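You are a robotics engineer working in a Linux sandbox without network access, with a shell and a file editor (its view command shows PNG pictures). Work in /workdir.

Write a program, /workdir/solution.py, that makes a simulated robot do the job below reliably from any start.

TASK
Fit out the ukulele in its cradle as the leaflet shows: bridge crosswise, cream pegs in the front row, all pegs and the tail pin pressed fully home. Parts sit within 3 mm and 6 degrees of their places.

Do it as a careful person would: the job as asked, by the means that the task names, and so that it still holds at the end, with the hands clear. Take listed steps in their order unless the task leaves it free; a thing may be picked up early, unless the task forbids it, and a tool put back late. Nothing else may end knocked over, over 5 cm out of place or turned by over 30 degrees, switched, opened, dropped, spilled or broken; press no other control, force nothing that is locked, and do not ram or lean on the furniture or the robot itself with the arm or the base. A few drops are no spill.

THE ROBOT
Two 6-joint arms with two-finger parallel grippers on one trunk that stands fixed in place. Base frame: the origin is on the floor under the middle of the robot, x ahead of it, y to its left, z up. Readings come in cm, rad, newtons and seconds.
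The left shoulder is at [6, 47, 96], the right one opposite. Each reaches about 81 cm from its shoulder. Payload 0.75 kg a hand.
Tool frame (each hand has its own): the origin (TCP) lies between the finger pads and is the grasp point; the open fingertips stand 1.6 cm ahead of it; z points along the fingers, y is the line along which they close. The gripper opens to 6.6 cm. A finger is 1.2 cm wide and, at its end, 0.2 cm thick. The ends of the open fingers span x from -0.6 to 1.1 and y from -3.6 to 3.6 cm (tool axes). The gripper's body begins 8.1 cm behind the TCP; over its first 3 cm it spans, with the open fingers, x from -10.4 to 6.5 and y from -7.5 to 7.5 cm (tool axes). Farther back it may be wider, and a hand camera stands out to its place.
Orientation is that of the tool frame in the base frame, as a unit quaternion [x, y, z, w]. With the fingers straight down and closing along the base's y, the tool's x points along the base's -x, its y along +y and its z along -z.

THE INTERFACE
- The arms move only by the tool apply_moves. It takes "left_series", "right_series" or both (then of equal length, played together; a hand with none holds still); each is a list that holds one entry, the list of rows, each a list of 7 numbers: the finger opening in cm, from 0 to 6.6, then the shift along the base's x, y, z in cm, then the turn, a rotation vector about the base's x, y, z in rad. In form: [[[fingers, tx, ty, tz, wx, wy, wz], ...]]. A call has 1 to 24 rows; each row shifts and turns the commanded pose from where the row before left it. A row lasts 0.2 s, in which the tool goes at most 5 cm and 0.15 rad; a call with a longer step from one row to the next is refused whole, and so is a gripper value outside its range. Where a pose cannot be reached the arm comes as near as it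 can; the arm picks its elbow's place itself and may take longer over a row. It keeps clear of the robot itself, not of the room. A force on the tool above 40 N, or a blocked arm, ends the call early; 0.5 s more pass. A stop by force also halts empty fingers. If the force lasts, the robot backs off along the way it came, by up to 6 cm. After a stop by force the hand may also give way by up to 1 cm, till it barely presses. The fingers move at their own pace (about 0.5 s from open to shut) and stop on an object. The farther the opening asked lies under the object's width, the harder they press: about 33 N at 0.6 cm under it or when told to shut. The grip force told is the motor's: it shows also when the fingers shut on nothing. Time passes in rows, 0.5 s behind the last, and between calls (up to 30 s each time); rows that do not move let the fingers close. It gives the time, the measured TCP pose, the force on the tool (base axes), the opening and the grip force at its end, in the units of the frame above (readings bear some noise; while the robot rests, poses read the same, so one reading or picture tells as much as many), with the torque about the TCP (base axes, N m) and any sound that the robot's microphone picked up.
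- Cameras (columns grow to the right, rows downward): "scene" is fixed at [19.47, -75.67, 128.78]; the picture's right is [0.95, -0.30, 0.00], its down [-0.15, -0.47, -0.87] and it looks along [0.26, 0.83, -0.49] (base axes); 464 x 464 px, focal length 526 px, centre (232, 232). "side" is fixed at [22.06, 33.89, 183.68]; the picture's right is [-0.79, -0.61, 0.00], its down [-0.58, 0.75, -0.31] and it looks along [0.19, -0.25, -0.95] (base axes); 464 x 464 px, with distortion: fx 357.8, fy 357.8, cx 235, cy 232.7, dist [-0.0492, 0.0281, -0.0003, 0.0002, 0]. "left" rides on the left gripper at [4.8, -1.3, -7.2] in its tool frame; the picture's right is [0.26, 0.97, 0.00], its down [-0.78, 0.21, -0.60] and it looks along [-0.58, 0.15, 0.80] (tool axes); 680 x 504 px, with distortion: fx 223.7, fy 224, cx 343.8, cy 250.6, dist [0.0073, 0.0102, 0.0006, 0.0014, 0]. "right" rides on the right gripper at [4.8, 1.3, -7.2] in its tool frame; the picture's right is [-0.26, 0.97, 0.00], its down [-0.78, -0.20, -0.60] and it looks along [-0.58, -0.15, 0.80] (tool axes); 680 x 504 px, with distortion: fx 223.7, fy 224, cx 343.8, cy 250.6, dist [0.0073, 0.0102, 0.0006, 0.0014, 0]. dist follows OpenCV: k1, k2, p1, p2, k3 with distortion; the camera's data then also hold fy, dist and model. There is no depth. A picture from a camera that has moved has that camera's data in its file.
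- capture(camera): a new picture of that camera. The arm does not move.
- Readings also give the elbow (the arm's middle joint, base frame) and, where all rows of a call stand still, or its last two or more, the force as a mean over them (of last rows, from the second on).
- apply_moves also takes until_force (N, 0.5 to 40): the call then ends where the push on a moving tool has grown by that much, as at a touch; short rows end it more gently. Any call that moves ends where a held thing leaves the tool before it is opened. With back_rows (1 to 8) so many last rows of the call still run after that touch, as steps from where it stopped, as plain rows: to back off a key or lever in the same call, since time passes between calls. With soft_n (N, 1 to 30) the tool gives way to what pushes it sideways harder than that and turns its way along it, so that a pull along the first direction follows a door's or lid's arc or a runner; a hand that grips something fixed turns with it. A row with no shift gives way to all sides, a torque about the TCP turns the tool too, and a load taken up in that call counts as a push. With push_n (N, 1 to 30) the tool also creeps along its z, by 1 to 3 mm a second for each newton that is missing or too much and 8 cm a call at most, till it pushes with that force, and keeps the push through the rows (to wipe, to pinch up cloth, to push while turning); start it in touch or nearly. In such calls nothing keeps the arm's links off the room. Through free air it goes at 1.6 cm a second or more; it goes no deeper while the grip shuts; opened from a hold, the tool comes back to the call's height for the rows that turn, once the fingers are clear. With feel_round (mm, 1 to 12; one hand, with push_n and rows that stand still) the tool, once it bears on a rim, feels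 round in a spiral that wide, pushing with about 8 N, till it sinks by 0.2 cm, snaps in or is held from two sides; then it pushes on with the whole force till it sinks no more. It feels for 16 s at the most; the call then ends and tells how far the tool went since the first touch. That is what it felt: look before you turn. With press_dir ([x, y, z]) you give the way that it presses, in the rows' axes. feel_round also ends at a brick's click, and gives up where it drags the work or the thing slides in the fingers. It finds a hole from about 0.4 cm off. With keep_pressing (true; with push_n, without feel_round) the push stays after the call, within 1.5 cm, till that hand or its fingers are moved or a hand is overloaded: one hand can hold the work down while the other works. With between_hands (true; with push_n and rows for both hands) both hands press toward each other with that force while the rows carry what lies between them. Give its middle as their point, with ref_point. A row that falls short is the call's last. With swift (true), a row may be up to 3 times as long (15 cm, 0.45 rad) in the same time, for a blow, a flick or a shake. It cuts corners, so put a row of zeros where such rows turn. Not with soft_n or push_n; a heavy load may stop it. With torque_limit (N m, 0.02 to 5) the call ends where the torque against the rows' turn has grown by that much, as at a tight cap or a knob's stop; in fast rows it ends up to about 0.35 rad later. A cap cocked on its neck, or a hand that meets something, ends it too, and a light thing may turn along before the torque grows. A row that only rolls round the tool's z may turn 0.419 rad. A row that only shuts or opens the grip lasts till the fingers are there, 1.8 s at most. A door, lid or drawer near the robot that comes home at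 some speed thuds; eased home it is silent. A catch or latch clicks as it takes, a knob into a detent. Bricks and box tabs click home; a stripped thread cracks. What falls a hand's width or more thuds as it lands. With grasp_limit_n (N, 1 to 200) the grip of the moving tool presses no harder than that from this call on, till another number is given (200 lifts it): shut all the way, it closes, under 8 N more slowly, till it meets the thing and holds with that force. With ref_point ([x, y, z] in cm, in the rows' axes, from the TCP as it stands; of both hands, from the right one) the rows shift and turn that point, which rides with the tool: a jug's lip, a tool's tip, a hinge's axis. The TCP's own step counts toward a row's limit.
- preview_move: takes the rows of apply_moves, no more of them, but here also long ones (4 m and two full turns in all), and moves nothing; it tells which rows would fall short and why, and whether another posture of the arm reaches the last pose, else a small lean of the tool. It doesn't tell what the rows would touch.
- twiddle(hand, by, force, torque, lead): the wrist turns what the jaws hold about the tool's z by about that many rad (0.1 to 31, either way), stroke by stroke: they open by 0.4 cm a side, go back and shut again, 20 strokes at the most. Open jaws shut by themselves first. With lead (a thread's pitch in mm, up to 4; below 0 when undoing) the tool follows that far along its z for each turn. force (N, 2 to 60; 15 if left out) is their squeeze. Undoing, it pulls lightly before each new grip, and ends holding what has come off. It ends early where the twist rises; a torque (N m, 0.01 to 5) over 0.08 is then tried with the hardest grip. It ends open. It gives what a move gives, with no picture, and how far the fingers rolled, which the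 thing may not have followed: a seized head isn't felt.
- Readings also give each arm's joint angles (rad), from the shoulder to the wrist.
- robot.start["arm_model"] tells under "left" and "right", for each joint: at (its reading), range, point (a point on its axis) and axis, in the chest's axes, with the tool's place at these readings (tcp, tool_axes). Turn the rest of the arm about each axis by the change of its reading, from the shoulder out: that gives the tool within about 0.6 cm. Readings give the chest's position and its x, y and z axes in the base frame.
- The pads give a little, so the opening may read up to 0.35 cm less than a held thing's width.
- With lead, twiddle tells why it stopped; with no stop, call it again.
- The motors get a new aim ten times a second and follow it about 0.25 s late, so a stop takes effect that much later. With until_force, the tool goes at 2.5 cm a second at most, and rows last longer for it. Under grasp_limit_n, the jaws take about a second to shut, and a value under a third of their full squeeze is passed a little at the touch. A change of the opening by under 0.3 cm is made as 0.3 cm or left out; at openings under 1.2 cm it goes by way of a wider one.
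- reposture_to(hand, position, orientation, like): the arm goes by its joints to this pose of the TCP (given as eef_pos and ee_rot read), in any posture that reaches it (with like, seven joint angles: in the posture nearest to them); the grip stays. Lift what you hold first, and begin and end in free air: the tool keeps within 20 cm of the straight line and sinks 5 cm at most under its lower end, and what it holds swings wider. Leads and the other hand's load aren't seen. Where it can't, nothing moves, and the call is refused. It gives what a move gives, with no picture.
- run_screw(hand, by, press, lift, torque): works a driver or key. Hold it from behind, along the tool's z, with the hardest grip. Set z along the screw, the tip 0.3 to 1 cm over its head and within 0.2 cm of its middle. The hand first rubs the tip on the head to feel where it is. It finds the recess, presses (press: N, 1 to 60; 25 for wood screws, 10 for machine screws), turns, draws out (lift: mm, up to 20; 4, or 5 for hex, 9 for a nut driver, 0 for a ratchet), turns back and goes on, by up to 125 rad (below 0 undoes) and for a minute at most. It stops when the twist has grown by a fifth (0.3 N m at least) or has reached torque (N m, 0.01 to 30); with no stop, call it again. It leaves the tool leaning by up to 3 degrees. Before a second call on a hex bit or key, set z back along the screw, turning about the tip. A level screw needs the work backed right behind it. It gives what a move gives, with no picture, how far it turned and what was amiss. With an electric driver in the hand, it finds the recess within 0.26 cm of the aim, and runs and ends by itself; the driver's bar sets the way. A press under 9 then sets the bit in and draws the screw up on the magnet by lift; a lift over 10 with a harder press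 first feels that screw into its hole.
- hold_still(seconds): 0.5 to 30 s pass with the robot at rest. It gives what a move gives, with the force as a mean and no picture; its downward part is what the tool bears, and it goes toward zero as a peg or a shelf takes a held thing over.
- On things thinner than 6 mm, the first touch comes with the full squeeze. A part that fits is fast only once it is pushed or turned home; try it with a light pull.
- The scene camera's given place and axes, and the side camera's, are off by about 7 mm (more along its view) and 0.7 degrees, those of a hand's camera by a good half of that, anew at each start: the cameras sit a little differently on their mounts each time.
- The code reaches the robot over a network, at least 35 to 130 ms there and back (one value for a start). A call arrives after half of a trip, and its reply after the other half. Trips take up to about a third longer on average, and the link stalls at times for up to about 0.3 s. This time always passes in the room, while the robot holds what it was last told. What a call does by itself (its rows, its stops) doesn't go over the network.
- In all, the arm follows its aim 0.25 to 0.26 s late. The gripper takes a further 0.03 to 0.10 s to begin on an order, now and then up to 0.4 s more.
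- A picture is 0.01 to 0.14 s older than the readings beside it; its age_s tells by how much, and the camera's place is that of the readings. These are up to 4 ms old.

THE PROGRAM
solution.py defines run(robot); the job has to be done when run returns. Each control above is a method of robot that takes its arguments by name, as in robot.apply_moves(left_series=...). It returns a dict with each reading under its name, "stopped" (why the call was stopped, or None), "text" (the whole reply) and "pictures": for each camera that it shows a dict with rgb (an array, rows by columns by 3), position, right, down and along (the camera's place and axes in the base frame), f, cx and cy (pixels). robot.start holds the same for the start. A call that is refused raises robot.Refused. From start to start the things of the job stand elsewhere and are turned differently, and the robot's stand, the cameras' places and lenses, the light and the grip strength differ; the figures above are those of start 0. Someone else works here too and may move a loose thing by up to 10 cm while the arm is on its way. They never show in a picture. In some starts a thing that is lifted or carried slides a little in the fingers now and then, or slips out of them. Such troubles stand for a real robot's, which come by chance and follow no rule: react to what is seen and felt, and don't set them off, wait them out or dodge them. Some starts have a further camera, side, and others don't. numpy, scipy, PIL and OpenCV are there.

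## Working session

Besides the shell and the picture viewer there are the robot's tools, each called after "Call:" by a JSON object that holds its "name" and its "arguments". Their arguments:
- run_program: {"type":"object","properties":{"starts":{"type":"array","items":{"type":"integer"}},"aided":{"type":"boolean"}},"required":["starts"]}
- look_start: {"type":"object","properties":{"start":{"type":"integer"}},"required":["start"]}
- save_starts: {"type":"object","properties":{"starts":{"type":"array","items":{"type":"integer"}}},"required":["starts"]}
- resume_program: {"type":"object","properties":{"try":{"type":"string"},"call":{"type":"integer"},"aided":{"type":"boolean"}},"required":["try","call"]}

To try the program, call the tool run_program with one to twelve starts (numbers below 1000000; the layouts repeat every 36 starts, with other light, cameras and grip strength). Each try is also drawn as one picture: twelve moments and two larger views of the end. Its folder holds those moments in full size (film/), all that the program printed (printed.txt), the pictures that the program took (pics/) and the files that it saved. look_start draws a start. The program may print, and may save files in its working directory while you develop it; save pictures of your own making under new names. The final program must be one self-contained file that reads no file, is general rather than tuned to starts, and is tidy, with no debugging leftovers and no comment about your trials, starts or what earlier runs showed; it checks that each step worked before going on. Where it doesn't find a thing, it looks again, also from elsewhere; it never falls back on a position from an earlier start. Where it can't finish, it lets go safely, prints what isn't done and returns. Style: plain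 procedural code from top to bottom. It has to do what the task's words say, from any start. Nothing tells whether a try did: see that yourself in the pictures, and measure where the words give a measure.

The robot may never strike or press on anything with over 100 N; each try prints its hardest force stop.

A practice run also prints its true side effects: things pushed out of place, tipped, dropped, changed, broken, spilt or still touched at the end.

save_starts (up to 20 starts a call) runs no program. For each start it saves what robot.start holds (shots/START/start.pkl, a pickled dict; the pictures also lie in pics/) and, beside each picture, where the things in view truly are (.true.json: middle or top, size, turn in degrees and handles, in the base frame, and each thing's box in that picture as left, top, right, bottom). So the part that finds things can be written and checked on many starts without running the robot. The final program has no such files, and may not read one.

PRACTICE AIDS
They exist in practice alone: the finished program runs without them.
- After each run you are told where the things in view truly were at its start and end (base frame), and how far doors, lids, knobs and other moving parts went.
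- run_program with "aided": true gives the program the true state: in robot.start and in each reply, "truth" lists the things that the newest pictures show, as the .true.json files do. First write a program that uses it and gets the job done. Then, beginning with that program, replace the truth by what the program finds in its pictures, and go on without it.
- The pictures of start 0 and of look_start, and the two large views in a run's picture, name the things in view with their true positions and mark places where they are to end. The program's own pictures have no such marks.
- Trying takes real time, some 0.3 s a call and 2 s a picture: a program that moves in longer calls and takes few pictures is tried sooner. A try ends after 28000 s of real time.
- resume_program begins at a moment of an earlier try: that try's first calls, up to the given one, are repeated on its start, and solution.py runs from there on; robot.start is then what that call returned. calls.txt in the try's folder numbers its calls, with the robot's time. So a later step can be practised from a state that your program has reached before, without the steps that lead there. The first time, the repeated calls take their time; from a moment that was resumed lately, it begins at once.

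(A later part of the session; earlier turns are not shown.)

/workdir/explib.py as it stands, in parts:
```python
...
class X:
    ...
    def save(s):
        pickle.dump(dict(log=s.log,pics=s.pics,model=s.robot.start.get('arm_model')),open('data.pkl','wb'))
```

Call:
{"name": "run_program", "arguments": {"starts": [322,323,324,325,326,327,328,329,330,331,332,333], "aided": false}}

```text
start 322: the program ran to its end; ended at 1344 s after 792 calls; force stops 1, the hardest at 40 N; side effects: none; picture: runs/053_start322/film.png
truly, at the start (base frame, cm): round soundboard middle [59.1, 30.7, 74.9], turned -14.0 degrees; cream bone saddle middle [39.0, 28.5, 75.4], turned -90.0 degrees; black string nut middle [43.6, 5.1, 74.9], turned -18.0 degrees; dark fretboard middle [42.2, -9.2, 74.9], turned -100.0 degrees; shell medallion middle [38.6, 8.7, 74.7], turned -98.0 degrees; shell medallion middle [33.5, 5.6, 74.7], turned -25.0 degrees; cream tuning peg middle [37.0, -30.5, 76.3], turned -90.0 degrees; cream tuning peg middle [37.0, -35.5, 76.3], turned -90.0 degrees; cream tuning peg middle [37.0, -40.5, 76.3], turned -90.0 degrees; cream tuning peg middle [37.0, -45.5, 76.3], turned -90.0 degrees; black tuning peg middle [42.5, -30.5, 76.3], turned -90.0 degrees; black tuning peg middle [42.5, -35.5, 76.3], turned -90.0 degrees; black tuning peg middle [42.5, -40.5, 76.3], turned -90.0 degrees; black tuning peg middle [42.5, -45.5, 76.3], turned -90.0 degrees; brass tail pin middle [39.7, -50.5, 76.0], turned -90.0 degrees; ukulele body middle [56.0, -10.7, 76.9], turned -90.0 degrees
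truly, at the end (base frame, cm): round soundboard middle [56.0, 7.5, 78.1], turned 92.0 degrees; cream bone saddle middle [56.0, 7.5, 79.2], turned 92.0 degrees; black string nut middle [56.0, -24.3, 78.1], turned -90.0 degrees; dark fretboard middle [55.9, -13.6, 78.2], turned -90.0 degrees; shell medallion middle [58.7, -0.9, 77.9], turned -150.0 degrees; shell medallion middle [53.3, -0.9, 77.9], turned 14.0 degrees; cream tuning peg middle [53.7, -28.0, 78.4], turned -119.0 degrees; cream tuning peg middle [53.7, -31.0, 78.4], turned 45.0 degrees; cream tuning peg middle [53.7, -34.0, 78.4], turned -107.0 degrees; cream tuning peg middle [53.7, -37.0, 78.4], turned 46.0 degrees; black tuning peg middle [58.3, -28.0, 78.4], turned -104.0 degrees; black tuning peg middle [58.3, -31.0, 78.4], turned -128.0 degrees; black tuning peg middle [58.3, -34.0, 78.4], turned 42.0 degrees; black tuning peg middle [58.2, -37.0, 78.4], turned -103.0 degrees; brass tail pin middle [55.9, 15.8, 78.0], turned 67.0 degrees
The ukulele is fitted out.

start 323: the program ran to its end; ended at 1266 s after 725 calls; force stops 1, the hardest at 40 N; side effects: none; picture: runs/053_start323/film.png
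truly, at the start (base frame, cm): round soundboard middle [48.9, 28.4, 74.9], turned -88.0 degrees; cream bone saddle middle [39.0, 28.5, 75.4], turned -90.0 degrees; black string nut middle [39.2, 15.5, 74.9], turned -74.0 degrees; dark fretboard middle [37.0, -1.8, 75.2], turned -98.0 degrees; shell medallion middle [44.0, 0.8, 74.7], turned -62.0 degrees; shell medallion middle [64.0, 29.8, 74.7], turned 12.0 degrees; cream tuning peg middle [37.0, -30.5, 76.3], turned -90.0 degrees; cream tuning peg middle [37.0, -35.5, 76.3], turned -90.0 degrees; cream tuning peg middle [37.0, -40.5, 76.3], turned -90.0 degrees; cream tuning peg middle [37.0, -45.5, 76.3], turned -90.0 degrees; black tuning peg middle [42.5, -30.5, 76.3], turned -90.0 degrees; black tuning peg middle [42.5, -35.5, 76.3], turned -90.0 degrees; black tuning peg middle [42.5, -40.5, 76.3], turned -90.0 degrees; black tuning peg middle [42.5, -45.5, 76.3], turned -90.0 degrees; brass tail pin middle [39.7, -50.5, 76.0], turned -90.0 degrees; ukulele body middle [56.0, -10.7, 76.9], turned -90.0 degrees
truly, at the end (base frame, cm): round soundboard middle [56.2, 7.4, 78.1], turned 91.0 degrees; cream bone saddle middle [56.2, 7.4, 79.2], turned 91.0 degrees; black string nut middle [56.0, -24.4, 78.1], turned 90.0 degrees; dark fretboard middle [56.0, -13.6, 78.2], turned -91.0 degrees; shell medallion middle [58.8, -1.0, 77.9], turned -14.0 degrees; shell medallion middle [53.5, -1.0, 77.9], turned 18.0 degrees; cream tuning peg middle [53.6, -28.0, 78.5], turned 31.0 degrees; cream tuning peg middle [53.6, -31.0, 78.4], turned 47.0 degrees; cream tuning peg middle [53.6, -34.0, 78.4], turned 60.0 degrees; cream tuning peg middle [53.5, -37.0, 78.4], turned 48.0 degrees; black tuning peg middle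 [58.2, -28.0, 78.4], turned 18.0 degrees; black tuning peg middle [58.2, -31.0, 78.4], turned 31.0 degrees; black tuning peg middle [58.1, -34.0, 78.5], turned 46.0 degrees; black tuning peg middle [58.2, -37.0, 78.4], turned -90.0 degrees; brass tail pin middle [56.2, 15.8, 78.0], turned 6.0 degrees
The ukulele is fitted out.

start 324: the program ran to its end; ended at 1510 s after 898 calls; force stops 0; side effects: none; picture: runs/053_start324/film.png
truly, at the start (base frame, cm): round soundboard middle [57.1, 50.2, 74.9], turned 24.0 degrees; cream bone saddle middle [44.0, 43.5, 75.4], turned -90.0 degrees; black string nut middle [44.7, 30.6, 74.9], turned -119.0 degrees; dark fretboard middle [46.8, 6.0, 75.2], turned -92.0 degrees; shell medallion middle [38.5, 27.2, 74.7], turned 134.0 degrees; shell medallion middle [40.4, 20.6, 74.7], turned 155.0 degrees; cream tuning peg middle [42.0, -15.5, 76.3], turned -90.0 degrees; cream tuning peg middle [42.0, -20.5, 76.3], turned -90.0 degrees; cream tuning peg middle [42.0, -25.5, 76.3], turned -90.0 degrees; cream tuning peg middle [42.0, -30.5, 76.3], turned -90.0 degrees; black tuning peg middle [47.5, -15.5, 76.3], turned -90.0 degrees; black tuning peg middle [47.5, -20.5, 76.3], turned -90.0 degrees; black tuning peg middle [47.5, -25.5, 76.3], turned -90.0 degrees; black tuning peg middle [47.5, -30.5, 76.3], turned -90.0 degrees; brass tail pin middle [44.7, -35.5, 76.0], turned -90.0 degrees; ukulele body middle [61.0, 4.3, 76.9], turned -90.0 degrees
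truly, at the end (base frame, cm): round soundboard middle [61.2, 22.5, 78.1], turned 90.0 degrees; cream bone saddle middle [61.2, 22.5, 79.2], turned -90.0 degrees; black string nut middle [61.0, -9.3, 78.1], turned 90.0 degrees; dark fretboard middle [61.0, 1.5, 78.2], turned -90.0 degrees; shell medallion middle [58.4, 14.1, 77.9], turned 59.0 degrees; shell medallion middle [63.8, 14.0, 77.9], turned 44.0 degrees; cream tuning peg middle [58.6, -12.9, 78.4], turned -148.0 degrees; cream tuning peg middle [58.6, -15.9, 78.4], turned -152.0 degrees; cream tuning peg middle [58.6, -18.9, 78.4], turned -120.0 degrees; cream tuning peg middle [58.5, -21.9, 78.4], turned -135.0 degrees; black tuning peg middle [63.2, -13.0, 78.4], turned -45.0 degrees; black tuning peg middle [63.2, -16.0, 78.4], turned -45.0 degrees; black tuning peg middle [63.2, -19.0, 78.4], turned -122.0 degrees; black tuning peg middle [63.1, -22.0, 78.5], turned -121.0 degrees; brass tail pin middle [61.2, 30.9, 78.0], turned -45.0 degrees
The ukulele is fitted out.

start 325: the program ran to its end; ended at 1288 s after 801 calls; force stops 0; side effects: none; picture: runs/053_start325/film.png
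truly, at the start (base frame, cm): round soundboard middle [65.4, 49.2, 74.9], turned 21.0 degrees; cream bone saddle middle [44.0, 43.5, 75.4], turned -90.0 degrees; black string nut middle [38.1, 28.9, 74.9], turned -16.0 degrees; dark fretboard middle [44.1, 11.1, 75.1], turned -86.0 degrees; shell medallion middle [54.6, 41.8, 74.7], turned 31.0 degrees; shell medallion middle [48.1, 48.1, 74.7], turned -58.0 degrees; cream tuning peg middle [42.0, -15.5, 76.3], turned -90.0 degrees; cream tuning peg middle [42.0, -20.5, 76.3], turned -90.0 degrees; cream tuning peg middle [42.0, -25.5, 76.3], turned -90.0 degrees; cream tuning peg middle [42.0, -30.5, 76.3], turned -90.0 degrees; black tuning peg middle [47.5, -15.5, 76.3], turned -90.0 degrees; black tuning peg middle [47.5, -20.5, 76.3], turned -90.0 degrees; black tuning peg middle [47.5, -25.5, 76.3], turned -90.0 degrees; black tuning peg middle [47.5, -30.5, 76.3], turned -90.0 degrees; brass tail pin middle [44.8, -35.5, 76.0], turned -90.0 degrees; ukulele body middle [61.0, 4.3, 76.9], turned -90.0 degrees
truly, at the end (base frame, cm): round soundboard middle [61.2, 22.5, 78.1], turned -87.0 degrees; cream bone saddle middle [61.3, 22.5, 79.2], turned -87.0 degrees; black string nut middle [60.9, -9.3, 78.1], turned -90.0 degrees; dark fretboard middle [61.0, 1.5, 78.2], turned -90.0 degrees; shell medallion middle [58.5, 14.0, 77.9], turned -45.0 degrees; shell medallion middle [63.9, 14.0, 77.9], turned 166.0 degrees; cream tuning peg middle [58.6, -13.0, 78.4], turned -150.0 degrees; cream tuning peg middle [58.6, -16.0, 78.4], turned -148.0 degrees; cream tuning peg middle [58.6, -19.0, 78.3], turned -122.0 degrees; cream tuning peg middle [58.6, -22.0, 78.4], turned 2.0 degrees; black tuning peg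 middle [63.2, -13.0, 78.4], turned -153.0 degrees; black tuning peg middle [63.2, -16.0, 78.4], turned -30.0 degrees; black tuning peg middle [63.2, -19.0, 78.4], turned -30.0 degrees; black tuning peg middle [63.1, -22.0, 78.4], turned -30.0 degrees; brass tail pin middle [61.2, 30.8, 78.0], turned 13.0 degrees
The ukulele is fitted out.

start 326: the program ran to its end; ended at 1160 s after 771 calls; force stops 0; side effects: none; picture: runs/053_start326/film.png
truly, at the start (base frame, cm): round soundboard middle [56.2, 44.7, 74.9], turned -178.0 degrees; cream bone saddle middle [44.0, 43.5, 75.4], turned -90.0 degrees; black string nut middle [45.5, 32.1, 74.9], turned 87.0 degrees; dark fretboard middle [41.1, 3.0, 75.1], turned -93.0 degrees; shell medallion middle [41.7, 27.2, 74.7], turned -163.0 degrees; shell medallion middle [45.4, 52.0, 74.7], turned -44.0 degrees; cream tuning peg middle [42.0, -15.5, 76.3], turned -90.0 degrees; cream tuning peg middle [42.0, -20.5, 76.3], turned -90.0 degrees; cream tuning peg middle [42.0, -25.5, 76.3], turned -90.0 degrees; cream tuning peg middle [42.0, -30.5, 76.3], turned -90.0 degrees; black tuning peg middle [47.5, -15.5, 76.3], turned -90.0 degrees; black tuning peg middle [47.5, -20.5, 76.3], turned -90.0 degrees; black tuning peg middle [47.5, -25.5, 76.3], turned -90.0 degrees; black tuning peg middle [47.5, -30.5, 76.3], turned -90.0 degrees; brass tail pin middle [44.8, -35.5, 76.0], turned -90.0 degrees; ukulele body middle [61.0, 4.3, 76.9], turned -90.0 degrees
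truly, at the end (base frame, cm): round soundboard middle [61.2, 22.5, 78.1], turned -88.0 degrees; cream bone saddle middle [61.2, 22.6, 79.2], turned -88.0 degrees; black string nut middle [60.9, -9.3, 78.1], turned 90.0 degrees; dark fretboard middle [61.0, 1.5, 78.2], turned -90.0 degrees; shell medallion middle [63.8, 14.0, 77.9], turned 136.0 degrees; shell medallion middle [58.4, 14.1, 77.9], turned -152.0 degrees; cream tuning peg middle [58.6, -12.9, 78.3], turned -135.0 degrees; cream tuning peg middle [58.5, -15.9, 78.4], turned -139.0 degrees; cream tuning peg middle [58.5, -18.9, 78.4], turned -29.0 degrees; cream tuning peg middle [58.4, -21.9, 78.4], turned -134.0 degrees; black tuning peg middle [63.2, -13.0, 78.4], turned -45.0 degrees; black tuning peg middle [63.2, -16.0, 78.3], turned -133.0 degrees; black tuning peg middle [63.1, -19.0, 78.4], turned -31.0 degrees; black tuning peg middle [63.1, -22.0, 78.4], turned -137.0 degrees; brass tail pin middle [61.2, 30.9, 78.0], turned 75.0 degrees
The ukulele is fitted out.

start 327: the program ran to its end; ended at 1210 s after 751 calls; force stops 1, the hardest at 40 N; side effects: none; picture: runs/053_start327/film.png
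truly, at the start (base frame, cm): round soundboard middle [55.8, 35.8, 74.9], turned 69.0 degrees; cream bone saddle middle [39.0, 28.5, 75.4], turned -90.0 degrees; black string nut middle [43.5, 18.9, 74.9], turned -2.0 degrees; dark fretboard middle [42.5, -8.1, 75.1], turned -83.0 degrees; shell medallion middle [35.0, 4.2, 74.7], turned -10.0 degrees; shell medallion middle [40.9, 11.4, 74.7], turned -102.0 degrees; cream tuning peg middle [37.0, -30.5, 76.3], turned -90.0 degrees; cream tuning peg middle [37.0, -35.5, 76.3], turned -90.0 degrees; cream tuning peg middle [37.0, -40.5, 76.3], turned -90.0 degrees; cream tuning peg middle [37.0, -45.5, 76.3], turned -90.0 degrees; black tuning peg middle [42.5, -30.5, 76.3], turned -90.0 degrees; black tuning peg middle [42.5, -35.5, 76.3], turned -90.0 degrees; black tuning peg middle [42.5, -40.5, 76.3], turned -90.0 degrees; black tuning peg middle [42.5, -45.5, 76.3], turned -90.0 degrees; brass tail pin middle [39.7, -50.5, 76.0], turned -90.0 degrees; ukulele body middle [56.0, -10.7, 76.9], turned -90.0 degrees
truly, at the end (base frame, cm): round soundboard middle [56.1, 7.4, 78.1], turned 90.0 degrees; cream bone saddle middle [56.1, 7.4, 79.2], turned 90.0 degrees; black string nut middle [55.9, -24.3, 78.1], turned -90.0 degrees; dark fretboard middle [56.0, -13.6, 78.2], turned -90.0 degrees; shell medallion middle [53.4, -1.0, 77.9], turned -75.0 degrees; shell medallion middle [58.8, -1.0, 77.9], turned -136.0 degrees; cream tuning peg middle [53.6, -28.0, 78.4], turned 29.0 degrees; cream tuning peg middle [53.5, -31.0, 78.4], turned -107.0 degrees; cream tuning peg middle [53.5, -34.0, 78.3], turned -122.0 degrees; cream tuning peg middle [53.5, -37.0, 78.4], turned 44.0 degrees; black tuning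 peg middle [58.2, -28.0, 78.4], turned -108.0 degrees; black tuning peg middle [58.2, -31.0, 78.4], turned -91.0 degrees; black tuning peg middle [58.1, -34.0, 78.5], turned 147.0 degrees; black tuning peg middle [58.1, -37.0, 78.5], turned -107.0 degrees; brass tail pin middle [56.2, 15.8, 78.0], turned -44.0 degrees
The ukulele is fitted out.

start 328: the program ran to its end; ended at 1252 s after 736 calls; force stops 0; side effects: none; picture: runs/053_start328/film.png
truly, at the start (base frame, cm): round soundboard middle [49.4, 32.3, 74.9], turned -75.0 degrees; cream bone saddle middle [39.0, 28.5, 75.4], turned -90.0 degrees; black string nut middle [43.3, 17.4, 74.9], turned 60.0 degrees; dark fretboard middle [39.0, -4.3, 75.1], turned -96.0 degrees; shell medallion middle [65.7, 28.5, 74.7], turned -8.0 degrees; shell medallion middle [42.2, 10.2, 74.7], turned -74.0 degrees; cream tuning peg middle [37.0, -30.5, 76.3], turned -90.0 degrees; cream tuning peg middle [37.0, -35.5, 76.3], turned -90.0 degrees; cream tuning peg middle [37.0, -40.5, 76.3], turned -90.0 degrees; cream tuning peg middle [37.0, -45.5, 76.3], turned -90.0 degrees; black tuning peg middle [42.5, -30.5, 76.3], turned -90.0 degrees; black tuning peg middle [42.5, -35.5, 76.3], turned -90.0 degrees; black tuning peg middle [42.5, -40.5, 76.3], turned -90.0 degrees; black tuning peg middle [42.5, -45.5, 76.3], turned -90.0 degrees; brass tail pin middle [39.7, -50.5, 76.0], turned -90.0 degrees; ukulele body middle [56.0, -10.7, 76.9], turned -90.0 degrees
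truly, at the end (base frame, cm): round soundboard middle [56.2, 7.3, 78.1], turned 91.0 degrees; cream bone saddle middle [56.2, 7.3, 79.2], turned 91.0 degrees; black string nut middle [55.9, -24.4, 78.1], turned -90.0 degrees; dark fretboard middle [56.0, -13.7, 78.2], turned -90.0 degrees; shell medallion middle [58.8, -1.2, 77.9], turned 15.0 degrees; shell medallion middle [53.5, -1.0, 77.9], turned -91.0 degrees; cream tuning peg middle [53.6, -28.1, 78.4], turned 29.0 degrees; cream tuning peg middle [53.6, -31.1, 78.4], turned -106.0 degrees; cream tuning peg middle [53.6, -34.1, 78.4], turned 45.0 degrees; cream tuning peg middle [53.6, -37.1, 78.4], turned 45.0 degrees; black tuning peg middle [58.2, -28.1, 78.4], turned 17.0 degrees; black tuning peg middle [58.2, -31.1, 78.4], turned 30.0 degrees; black tuning peg middle [58.2, -34.1, 78.4], turned -91.0 degrees; black tuning peg middle [58.1, -37.1, 78.4], turned -91.0 degrees; brass tail pin middle [56.2, 15.7, 78.0], turned 47.0 degrees
The ukulele is fitted out.

start 329: the program ran to its end; ended at 1169 s after 735 calls; force stops 0; side effects: none; picture: runs/053_start329/film.png
truly, at the start (base frame, cm): round soundboard middle [54.9, 35.9, 74.9], turned -77.0 degrees; cream bone saddle middle [39.0, 28.5, 75.4], turned -90.0 degrees; black string nut middle [45.0, 32.2, 74.9], turned 78.0 degrees; dark fretboard middle [40.5, -12.9, 75.0], turned -100.0 degrees; shell medallion middle [34.4, 17.2, 74.7], turned 146.0 degrees; shell medallion middle [42.8, 4.0, 74.7], turned 73.0 degrees; cream tuning peg middle [37.0, -30.5, 76.3], turned -90.0 degrees; cream tuning peg middle [37.0, -35.5, 76.3], turned -90.0 degrees; cream tuning peg middle [37.0, -40.5, 76.3], turned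 -90.0 degrees; cream tuning peg middle [37.0, -45.5, 76.3], turned -90.0 degrees; black tuning peg middle [42.5, -30.5, 76.3], turned -90.0 degrees; black tuning peg middle [42.5, -35.5, 76.3], turned -90.0 degrees; black tuning peg middle [42.5, -40.5, 76.3], turned -90.0 degrees; black tuning peg middle [42.5, -45.5, 76.3], turned -90.0 degrees; brass tail pin middle [39.7, -50.5, 76.0], turned -90.0 degrees; ukulele body middle [56.0, -10.7, 76.9], turned -90.0 degrees
truly, at the end (base frame, cm): round soundboard middle [56.2, 7.5, 78.1], turned -89.0 degrees; cream bone saddle middle [56.2, 7.5, 79.2], turned 92.0 degrees; black string nut middle [56.0, -24.4, 78.1], turned -90.0 degrees; dark fretboard middle [56.1, -13.6, 78.2], turned -90.0 degrees; shell medallion middle [53.4, -1.0, 77.9], turned -120.0 degrees; shell medallion middle [58.9, -1.0, 77.9], turned 105.0 degrees; cream tuning peg middle [53.7, -28.0, 78.4], turned -122.0 degrees; cream tuning peg middle [53.7, -31.0, 78.4], turned 43.0 degrees; cream tuning peg middle [53.7, -34.0, 78.5], turned -121.0 degrees; cream tuning peg middle [53.6, -37.0, 78.4], turned -121.0 degrees; black tuning peg middle [58.3, -28.0, 78.3], turned -105.0 degrees; black tuning peg middle [58.3, -31.0, 78.4], turned -91.0 degrees; black tuning peg middle [58.2, -34.0, 78.4], turned -106.0 degrees; black tuning peg middle [58.2, -37.0, 78.4], turned -107.0 degrees; brass tail pin middle [56.2, 15.8, 78.0], turned -75.0 degrees
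The ukulele is fitted out.

start 330: the program ran to its end; ended at 1187 s after 717 calls; force stops 0; side effects: none; picture: runs/053_start330/film.png
truly, at the start (base frame, cm): round soundboard middle [64.4, 32.7, 74.9], turned -106.0 degrees; cream bone saddle middle [39.0, 28.5, 75.4], turned -90.0 degrees; black string nut middle [44.2, -3.3, 74.9], turned -16.0 degrees; dark fretboard middle [37.8, -8.6, 75.2], turned -87.0 degrees; shell medallion middle [49.1, 26.3, 74.7], turned -125.0 degrees; shell medallion middle [39.6, -22.0, 74.7], turned -81.0 degrees; cream tuning peg middle [37.0, -30.5, 76.3], turned -90.0 degrees; cream tuning peg middle [37.0, -35.5, 76.3], turned -90.0 degrees; cream tuning peg middle [37.0, -40.5, 76.3], turned -90.0 degrees; cream tuning peg middle [37.0, -45.5, 76.3], turned -90.0 degrees; black tuning peg middle [42.5, -30.5, 76.3], turned -90.0 degrees; black tuning peg middle [42.5, -35.5, 76.3], turned -90.0 degrees; black tuning peg middle [42.5, -40.5, 76.3], turned -90.0 degrees; black tuning peg middle [42.5, -45.5, 76.3], turned -90.0 degrees; brass tail pin middle [39.7, -50.5, 76.0], turned -90.0 degrees; ukulele body middle [56.0, -10.7, 76.9], turned -90.0 degrees
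truly, at the end (base frame, cm): round soundboard middle [56.2, 7.5, 78.1], turned -90.0 degrees; cream bone saddle middle [56.2, 7.5, 79.2], turned 90.0 degrees; black string nut middle [55.9, -24.3, 78.1], turned -90.0 degrees; dark fretboard middle [56.0, -13.6, 78.2], turned -90.0 degrees; shell medallion middle [58.7, -1.0, 77.9], turned -42.0 degrees; shell medallion middle [53.4, -0.9, 77.9], turned 15.0 degrees; cream tuning peg middle [53.6, -27.9, 78.4], turned 179.0 degrees; cream tuning peg middle [53.5, -31.0, 78.4], turned 27.0 degrees; cream tuning peg middle [53.5, -33.9, 78.4], turned -134.0 degrees; cream tuning peg middle [53.6, -36.9, 78.4], turned 45.0 degrees; black tuning peg middle [58.2, -28.0, 78.4], turned 1.0 degrees; black tuning peg middle [58.1, -31.0, 78.4], turned 0.0 degrees; black tuning peg middle [58.1, -34.0, 78.4], turned 14.0 degrees; black tuning peg middle [58.1, -37.0, 78.4], turned 0.0 degrees; brass tail pin middle [56.2, 15.9, 78.0], turned 56.0 degrees
The ukulele is fitted out.

start 331: the program ran to its end; ended at 1131 s after 711 calls; force stops 0; side effects: none; picture: runs/053_start331/film.png
truly, at the start (base frame, cm): round soundboard middle [64.8, 31.1, 74.9], turned 120.0 degrees; cream bone saddle middle [39.0, 28.5, 75.4], turned -90.0 degrees; black string nut middle [34.5, 37.6, 74.9], turned 65.0 degrees; dark fretboard middle [41.4, -3.7, 75.0], turned -83.0 degrees; shell medallion middle [42.2, 40.0, 74.7], turned -56.0 degrees; shell medallion middle [40.0, 15.9, 74.7], turned -67.0 degrees; cream tuning peg middle [37.0, -30.5, 76.3], turned -90.0 degrees; cream tuning peg middle [37.0, -35.5, 76.3], turned -90.0 degrees; cream tuning peg middle [37.0, -40.5, 76.3], turned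 -90.0 degrees; cream tuning peg middle [37.0, -45.5, 76.3], turned -90.0 degrees; black tuning peg middle [42.5, -30.5, 76.3], turned -90.0 degrees; black tuning peg middle [42.5, -35.5, 76.3], turned -90.0 degrees; black tuning peg middle [42.5, -40.5, 76.3], turned -90.0 degrees; black tuning peg middle [42.5, -45.5, 76.3], turned -90.0 degrees; brass tail pin middle [39.7, -50.5, 76.0], turned -90.0 degrees; ukulele body middle [56.0, -10.7, 76.9], turned -90.0 degrees
truly, at the end (base frame, cm): round soundboard middle [56.2, 7.4, 78.1], turned 90.0 degrees; cream bone saddle middle [56.3, 7.4, 79.2], turned 90.0 degrees; black string nut middle [55.9, -24.4, 78.1], turned -90.0 degrees; dark fretboard middle [56.0, -13.6, 78.2], turned -90.0 degrees; shell medallion middle [53.5, -1.1, 77.9], turned -16.0 degrees; shell medallion middle [58.8, -1.1, 77.9], turned -166.0 degrees; cream tuning peg middle [53.6, -28.1, 78.4], turned -29.0 degrees; cream tuning peg middle [53.6, -31.1, 78.4], turned -136.0 degrees; cream tuning peg middle [53.6, -34.1, 78.4], turned -137.0 degrees; cream tuning peg middle [53.5, -37.1, 78.4], turned 30.0 degrees; black tuning peg middle [58.2, -28.1, 78.4], turned -41.0 degrees; black tuning peg middle [58.1, -31.1, 78.4], turned -1.0 degrees; black tuning peg middle [58.1, -34.1, 78.4], turned -136.0 degrees; black tuning peg middle [58.1, -37.1, 78.4], turned -122.0 degrees; brass tail pin middle [56.2, 15.7, 78.0], turned -135.0 degrees
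The ukulele is fitted out.

start 332: the program ran to its end; ended at 1028 s after 691 calls; force stops 2, the hardest at 40 N; side effects: none; picture: runs/053_start332/film.png
truly, at the start (base frame, cm): round soundboard middle [63.7, 47.2, 74.9], turned 161.0 degrees; cream bone saddle middle [44.0, 43.5, 75.4], turned -90.0 degrees; black string nut middle [40.6, 26.8, 74.9], turned 179.0 degrees; dark fretboard middle [44.1, -0.6, 75.2], turned -83.0 degrees; shell medallion middle [37.3, 40.3, 74.7], turned 129.0 degrees; shell medallion middle [46.3, 23.5, 74.7], turned -115.0 degrees; cream tuning peg middle [42.0, -15.5, 76.3], turned -90.0 degrees; cream tuning peg middle [42.0, -20.5, 76.3], turned -90.0 degrees; cream tuning peg middle [42.0, -25.5, 76.3], turned -90.0 degrees; cream tuning peg middle [42.0, -30.5, 76.3], turned -90.0 degrees; black tuning peg middle [47.5, -15.5, 76.3], turned -90.0 degrees; black tuning peg middle [47.5, -20.5, 76.3], turned -90.0 degrees; black tuning peg middle [47.5, -25.5, 76.3], turned -90.0 degrees; black tuning peg middle [47.5, -30.5, 76.3], turned -90.0 degrees; brass tail pin middle [44.7, -35.5, 76.0], turned -90.0 degrees; ukulele body middle [61.0, 4.3, 76.9], turned -90.0 degrees
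truly, at the end (base frame, cm): round soundboard middle [61.2, 22.4, 78.1], turned 89.0 degrees; cream bone saddle middle [61.2, 22.4, 79.2], turned -91.0 degrees; black string nut middle [61.0, -9.4, 78.1], turned 90.0 degrees; dark fretboard middle [61.0, 1.4, 78.2], turned -90.0 degrees; shell medallion middle [58.5, 13.9, 77.9], turned -164.0 degrees; shell medallion middle [63.9, 13.9, 77.9], turned -43.0 degrees; cream tuning peg middle [58.6, -13.1, 78.4], turned -151.0 degrees; cream tuning peg middle [58.6, -16.1, 78.4], turned -137.0 degrees; cream tuning peg middle [58.6, -19.1, 78.4], turned -135.0 degrees; cream tuning peg middle [58.5, -22.0, 78.4], turned -3.0 degrees; black tuning peg middle [63.2, -13.1, 78.4], turned -151.0 degrees; black tuning peg middle [63.2, -16.1, 78.4], turned -34.0 degrees; black tuning peg middle [63.2, -19.1, 78.3], turned -136.0 degrees; black tuning peg middle [63.1, -22.2, 78.4], turned -13.0 degrees; brass tail pin middle [61.2, 30.7, 78.0], turned 135.0 degrees
The ukulele is fitted out.

start 333: the program ran to its end; ended at 1092 s after 707 calls; force stops 0; side effects: none; picture: runs/053_start333/film.png
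truly, at the start (base frame, cm): round soundboard middle [54.6, 35.7, 74.9], turned 128.0 degrees; cream bone saddle middle [39.0, 28.5, 75.4], turned -90.0 degrees; black string nut middle [32.0, 2.8, 74.9], turned 46.0 degrees; dark fretboard middle [41.2, -14.3, 75.1], turned -75.0 degrees; shell medallion middle [33.8, 21.1, 74.7], turned 8.0 degrees; shell medallion middle [32.1, -19.8, 74.7], turned 117.0 degrees; cream tuning peg middle [37.0, -30.5, 76.3], turned -90.0 degrees; cream tuning peg middle [37.0, -35.5, 76.3], turned -90.0 degrees; cream tuning peg middle [37.0, -40.5, 76.3], turned -90.0 degrees; cream tuning peg middle [37.0, -45.5, 76.3], turned -90.0 degrees; black tuning peg middle [42.5, -30.5, 76.3], turned -90.0 degrees; black tuning peg middle [42.5, -35.5, 76.3], turned -90.0 degrees; black tuning peg middle [42.5, -40.5, 76.3], turned -90.0 degrees; black tuning peg middle [42.5, -45.5, 76.3], turned -90.0 degrees; brass tail pin middle [39.7, -50.5, 76.0], turned -90.0 degrees; ukulele body middle [56.0, -10.7, 76.9], turned -90.0 degrees
truly, at the end (base frame, cm): round soundboard middle [56.2, 7.4, 78.1], turned 92.0 degrees; cream bone saddle middle [56.1, 7.4, 79.2], turned 92.0 degrees; black string nut middle [55.9, -24.4, 78.1], turned 90.0 degrees; dark fretboard middle [56.0, -13.6, 78.2], turned -90.0 degrees; shell medallion middle [53.4, -1.0, 77.9], turned -76.0 degrees; shell medallion middle [58.8, -1.0, 77.9], turned -150.0 degrees; cream tuning peg middle [53.6, -28.0, 78.4], turned -105.0 degrees; cream tuning peg middle [53.6, -31.0, 78.4], turned -107.0 degrees; cream tuning peg middle [53.5, -34.0, 78.4], turned -108.0 degrees; cream tuning peg middle [53.5, -37.0, 78.4], turned 47.0 degrees; black tuning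 peg middle [58.2, -28.0, 78.4], turned 15.0 degrees; black tuning peg middle [58.2, -31.0, 78.4], turned -91.0 degrees; black tuning peg middle [58.1, -34.0, 78.4], turned -91.0 degrees; black tuning peg middle [58.1, -37.0, 78.4], turned -93.0 degrees; brass tail pin middle [56.2, 15.8, 78.0], turned -60.0 degrees
The ukulele is fitted out.
```

View /workdir/runs/053_start324/film.png

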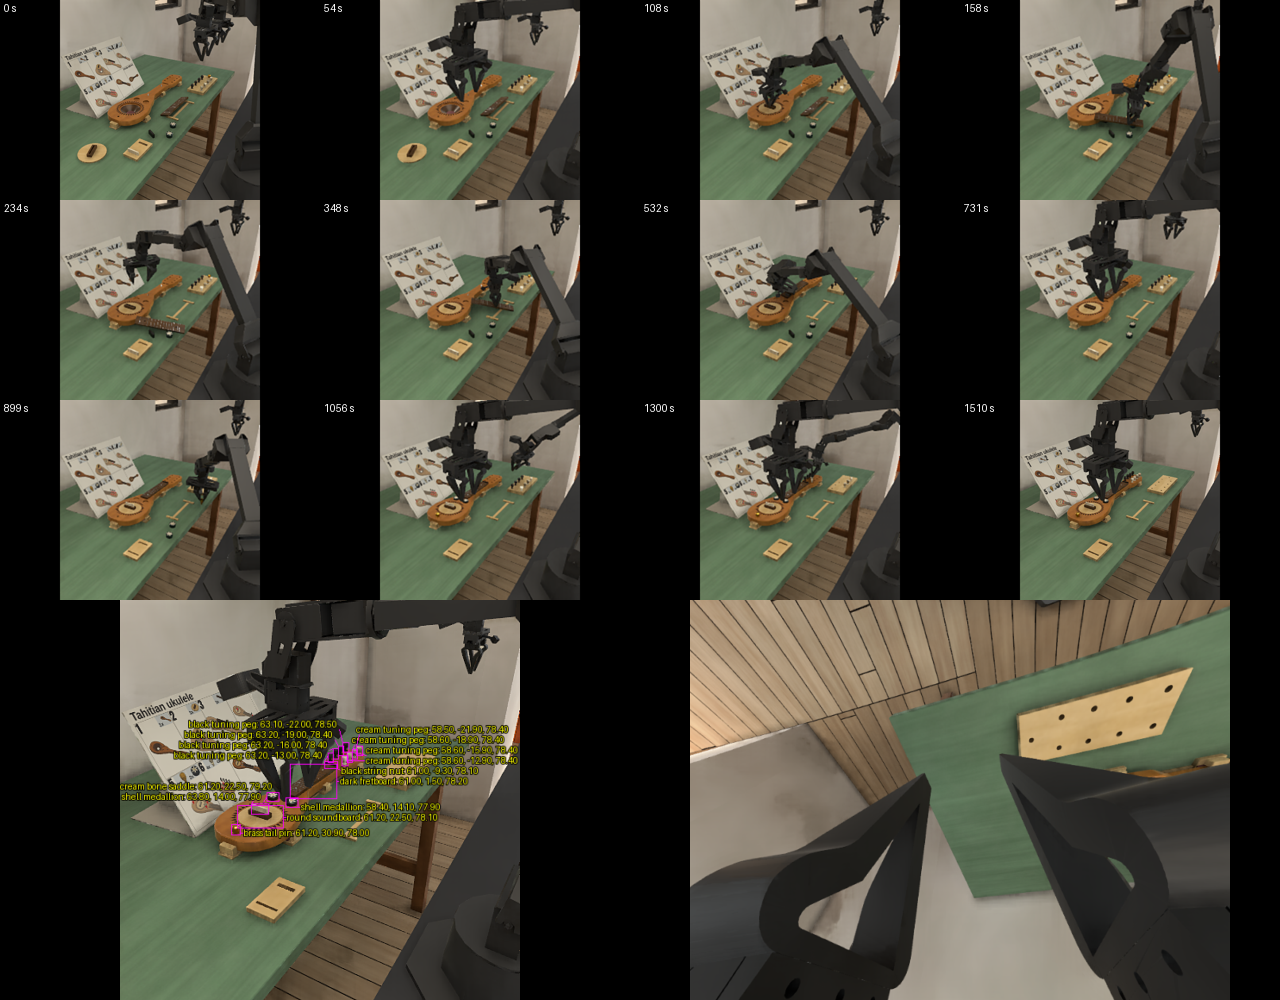

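```bash
cd /workdir && cp solution.py final_053.py && ls runs/053_start324 && head -20 runs/053_start324/calls.txt && cat dev/drop.py && cat dev/drop2.py && df -h /workdir | tail -1
```

```text
calls.txt
film
film.png
pics
printed.txt
solution.py
1 0.9 s reposture_to
2 1.8 s reposture_to
3 5.8 s apply_moves
4 9.7 s apply_moves
5 9.8 s capture
6 19.2 s apply_moves
7 19.4 s capture
8 30.0 s apply_moves
9 30.1 s capture
10 36.3 s apply_moves
11 37.2 s reposture_to
12 42.7 s apply_moves
13 42.8 s capture
14 47.2 s apply_moves
15 47.3 s capture
16 53.9 s apply_moves
17 54.0 s capture
18 57.4 s apply_moves
19 58.3 s reposture_to
20 63.7 s apply_moves

# forced drops: each listed part is let fall at its first lift
BUDGET.update(looks=420, wall=3300)
ONLY = ["nut", "tail pin", "medallion 1", "black peg 1", "black peg 2", "black peg 4", "cream peg 1", "cream peg 2", "cream peg 4"]
PICKING, DROPPED, DICE = [], set(), np.random.default_rng(int(time.time() * 1000) % 100000)
_pick2, _move2, _fit_part2 = pick, move, fit_part
def pick(world, part, plan):
    PICKING[:] = [part]
    try: return _pick2(world, part, plan)
    finally: PICKING.clear()
def move(world, arm, *goals, **k):
    r = _move2(world, arm, *goals, **k)
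    if PICKING and k.get("free") is False and PICKING[0]["name"] not in DROPPED and held(PICKING[0]):
        DROPPED.add(PICKING[0]["name"]); a = DICE.uniform(0, 7)
        _move2(world, arm, twisted(arm["local"], np.r_[0.8 * np.cos(a), 0.8 * np.sin(a), 0, DICE.normal(0, 0.15, 2), 0]), pace=1.0, free=False)
        fingers_to(world, arm, 5); fingers_to(world, arm, 0); say("DROP", PICKING[0]["name"])
    return r
def fit_part(world, part):
    return _fit_part2(world, part) if part["name"] in ONLY else False

# forced drops of nut and saddle: at the first lift, or on the way to the seat
BUDGET.update(looks=200, wall=1500)
ONLY, DROPS = ["soundboard", "fretboard", "nut", "saddle"], ["nut", "saddle"]
DROPPED, DICE = set(), np.random.default_rng(int(time.time() * 1000) % 100000)
EARLY = {n: DICE.random() < 0.45 for n in DROPS}
_pick2, _approach2, _fit_part2 = pick, approach, fit_part
def let_fall(world, part):
    DROPPED.add(part["name"]); fingers_to(world, part["hand"], 5.5); fingers_to(world, part["hand"], 0); say("DROP", part["name"], place_of(part)[:3, 3])
def pick(world, part, plan):
    r = _pick2(world, part, plan)
    if r and part["name"] in DROPS and part["name"] not in DROPPED and EARLY[part["name"]]:
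        arm = part["hand"]; way = unit(np.array([44, 5, 0]) - arm["local"][:3, 3] * [1, 1, 0])
        move(world, arm, twisted(arm["local"], np.r_[way * DICE.uniform(4, 9) + 2 * UP, place_of(part)[:3, 0] * DICE.choice([-0.35, 0.35])]), pace=1.5, free=False)
        let_fall(world, part); return False
    return r
def approach(world, part, goal):
    if part["name"] in DROPS and part["name"] not in DROPPED:
        travel(world, part["hand"], shifted(goal, [DICE.uniform(-7, -1), DICE.uniform(0, 9), 5.5]) @ inv(part["local"]), part)
        let_fall(world, part); return False
    return _approach2(world, part, goal)
def fit_part(world, part):
    return _fit_part2(world, part) if part["name"] in ONLY else False
/dev/vda        252G   32G   50G  40% /
```

```bash
cd /workdir && ls runs/053_start324/film runs/053_start324/pics | head -60; sed -n 50,130p runs/053_start324/calls.txt | tr '\n' ';'; for s in $(seq 322 333); do echo -n "$s: "; grep -c capture runs/053_start$s/calls.txt; done
```

```text
runs/053_start324/film:
00_0s.png
01_54s.png
02_108s.png
03_158s.png
04_234s.png
05_348s.png
06_532s.png
07_731s.png
08_899s.png
09_1056s.png
10_1300s.png
11_1510s.png

runs/053_start324/pics:
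000_left.json
000_left.png
000_right.json
000_right.png
000_scene.json
000_scene.png
000_side.json
000_side.png
006_left.json
006_left.png
009_left.json
009_left.png
012_left.json
012_left.png
018_right.json
018_right.png
020_right.json
020_right.png
023_right.json
023_right.png
029_left.json
029_left.png
031_left.json
031_left.png
034_left.json
034_left.png
040_left.json
040_left.png
044_left.json
044_left.png
046_left.json
046_left.png
049_left.json
049_left.png
069_left.json
069_left.png
078_left.json
078_left.png
081_left.json
081_left.png
085_left.json
085_left.png
087_left.json
087_left.png
093_left.json
50 104.0 s apply_moves;51 105.1 s apply_moves;52 106.2 s apply_moves;53 107.2 s apply_moves;54 108.3 s apply_moves;55 108.4 s capture;56 109.8 s apply_moves;57 110.8 s apply_moves;58 111.9 s apply_moves;59 112.9 s apply_moves;60 114.2 s apply_moves;61 116.0 s apply_moves;62 118.5 s apply_moves;63 118.6 s capture;64 124.1 s apply_moves;65 124.3 s capture;66 130.5 s apply_moves;67 131.9 s apply_moves;68 132.0 s capture;69 134.7 s apply_moves;70 134.8 s capture;71 137.6 s apply_moves;72 139.1 s apply_moves;73 140.5 s apply_moves;74 142.7 s apply_moves;75 142.8 s capture;76 148.7 s apply_moves;77 153.5 s apply_moves;78 153.6 s capture;79 156.2 s apply_moves;80 157.9 s apply_moves;81 159.5 s apply_moves;82 160.9 s apply_moves;83 161.1 s capture;84 163.8 s apply_moves;85 165.4 s apply_moves;86 167.0 s apply_moves;87 168.7 s apply_moves;88 169.7 s apply_moves;89 170.7 s apply_moves;90 171.8 s apply_moves;91 173.0 s apply_moves;92 174.4 s apply_moves;93 176.9 s apply_moves;94 177.0 s capture;95 182.7 s apply_moves;96 182.8 s capture;97 190.5 s apply_moves;98 195.3 s apply_moves;99 195.4 s capture;100 204.2 s apply_moves;101 204.3 s capture;102 210.8 s apply_moves;103 210.9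 s capture;104 217.9 s apply_moves;105 218.1 s capture;106 224.3 s apply_moves;107 224.4 s capture;108 233.7 s apply_moves;109 233.8 s capture;110 239.8 s apply_moves;111 239.9 s capture;112 244.4 s apply_moves;113 244.6 s capture;114 248.3 s apply_moves;115 248.4 s capture;116 254.4 s apply_moves;117 259.9 s apply_moves;118 260.0 s capture;119 265.8 s apply_moves;120 265.9 s capture;121 273.7 s apply_moves;122 277.8 s apply_moves;123 277.9 s capture;124 291.0 s apply_moves;125 291.1 s capture;126 297.1 s apply_moves;127 297.2 s capture;128 306.7 s apply_moves;129 306.8 s capture;130 317.5 s apply_moves;322: 198
323: 177
324: 209
325: 187
326: 178
327: 185
328: 169
329: 174
330: 184
331: 175
332: 166
333: 169
```

```bash
cd /workdir && rm -f v/a.png && python3 - <<'E'
from PIL import Image, ImageDraw
import glob
fs=sorted(glob.glob('runs/053_start324/pics/*.png'))
fs=[f for f in fs if 78<=int(f.split('/')[-1][:3])<=230][:24]
W=Image.new('RGB',(6*272,4*202))
for i,f in enumerate(fs):
    im=Image.open(f).convert('RGB').resize((272,202)); ImageDraw.Draw(im).text((3,3),f.split('/')[-1],fill=(255,255,0))
    W.paste(im,(i%6*272,i//6*202))
W.save('v/a.png')
E
```

```text
(no output)
```

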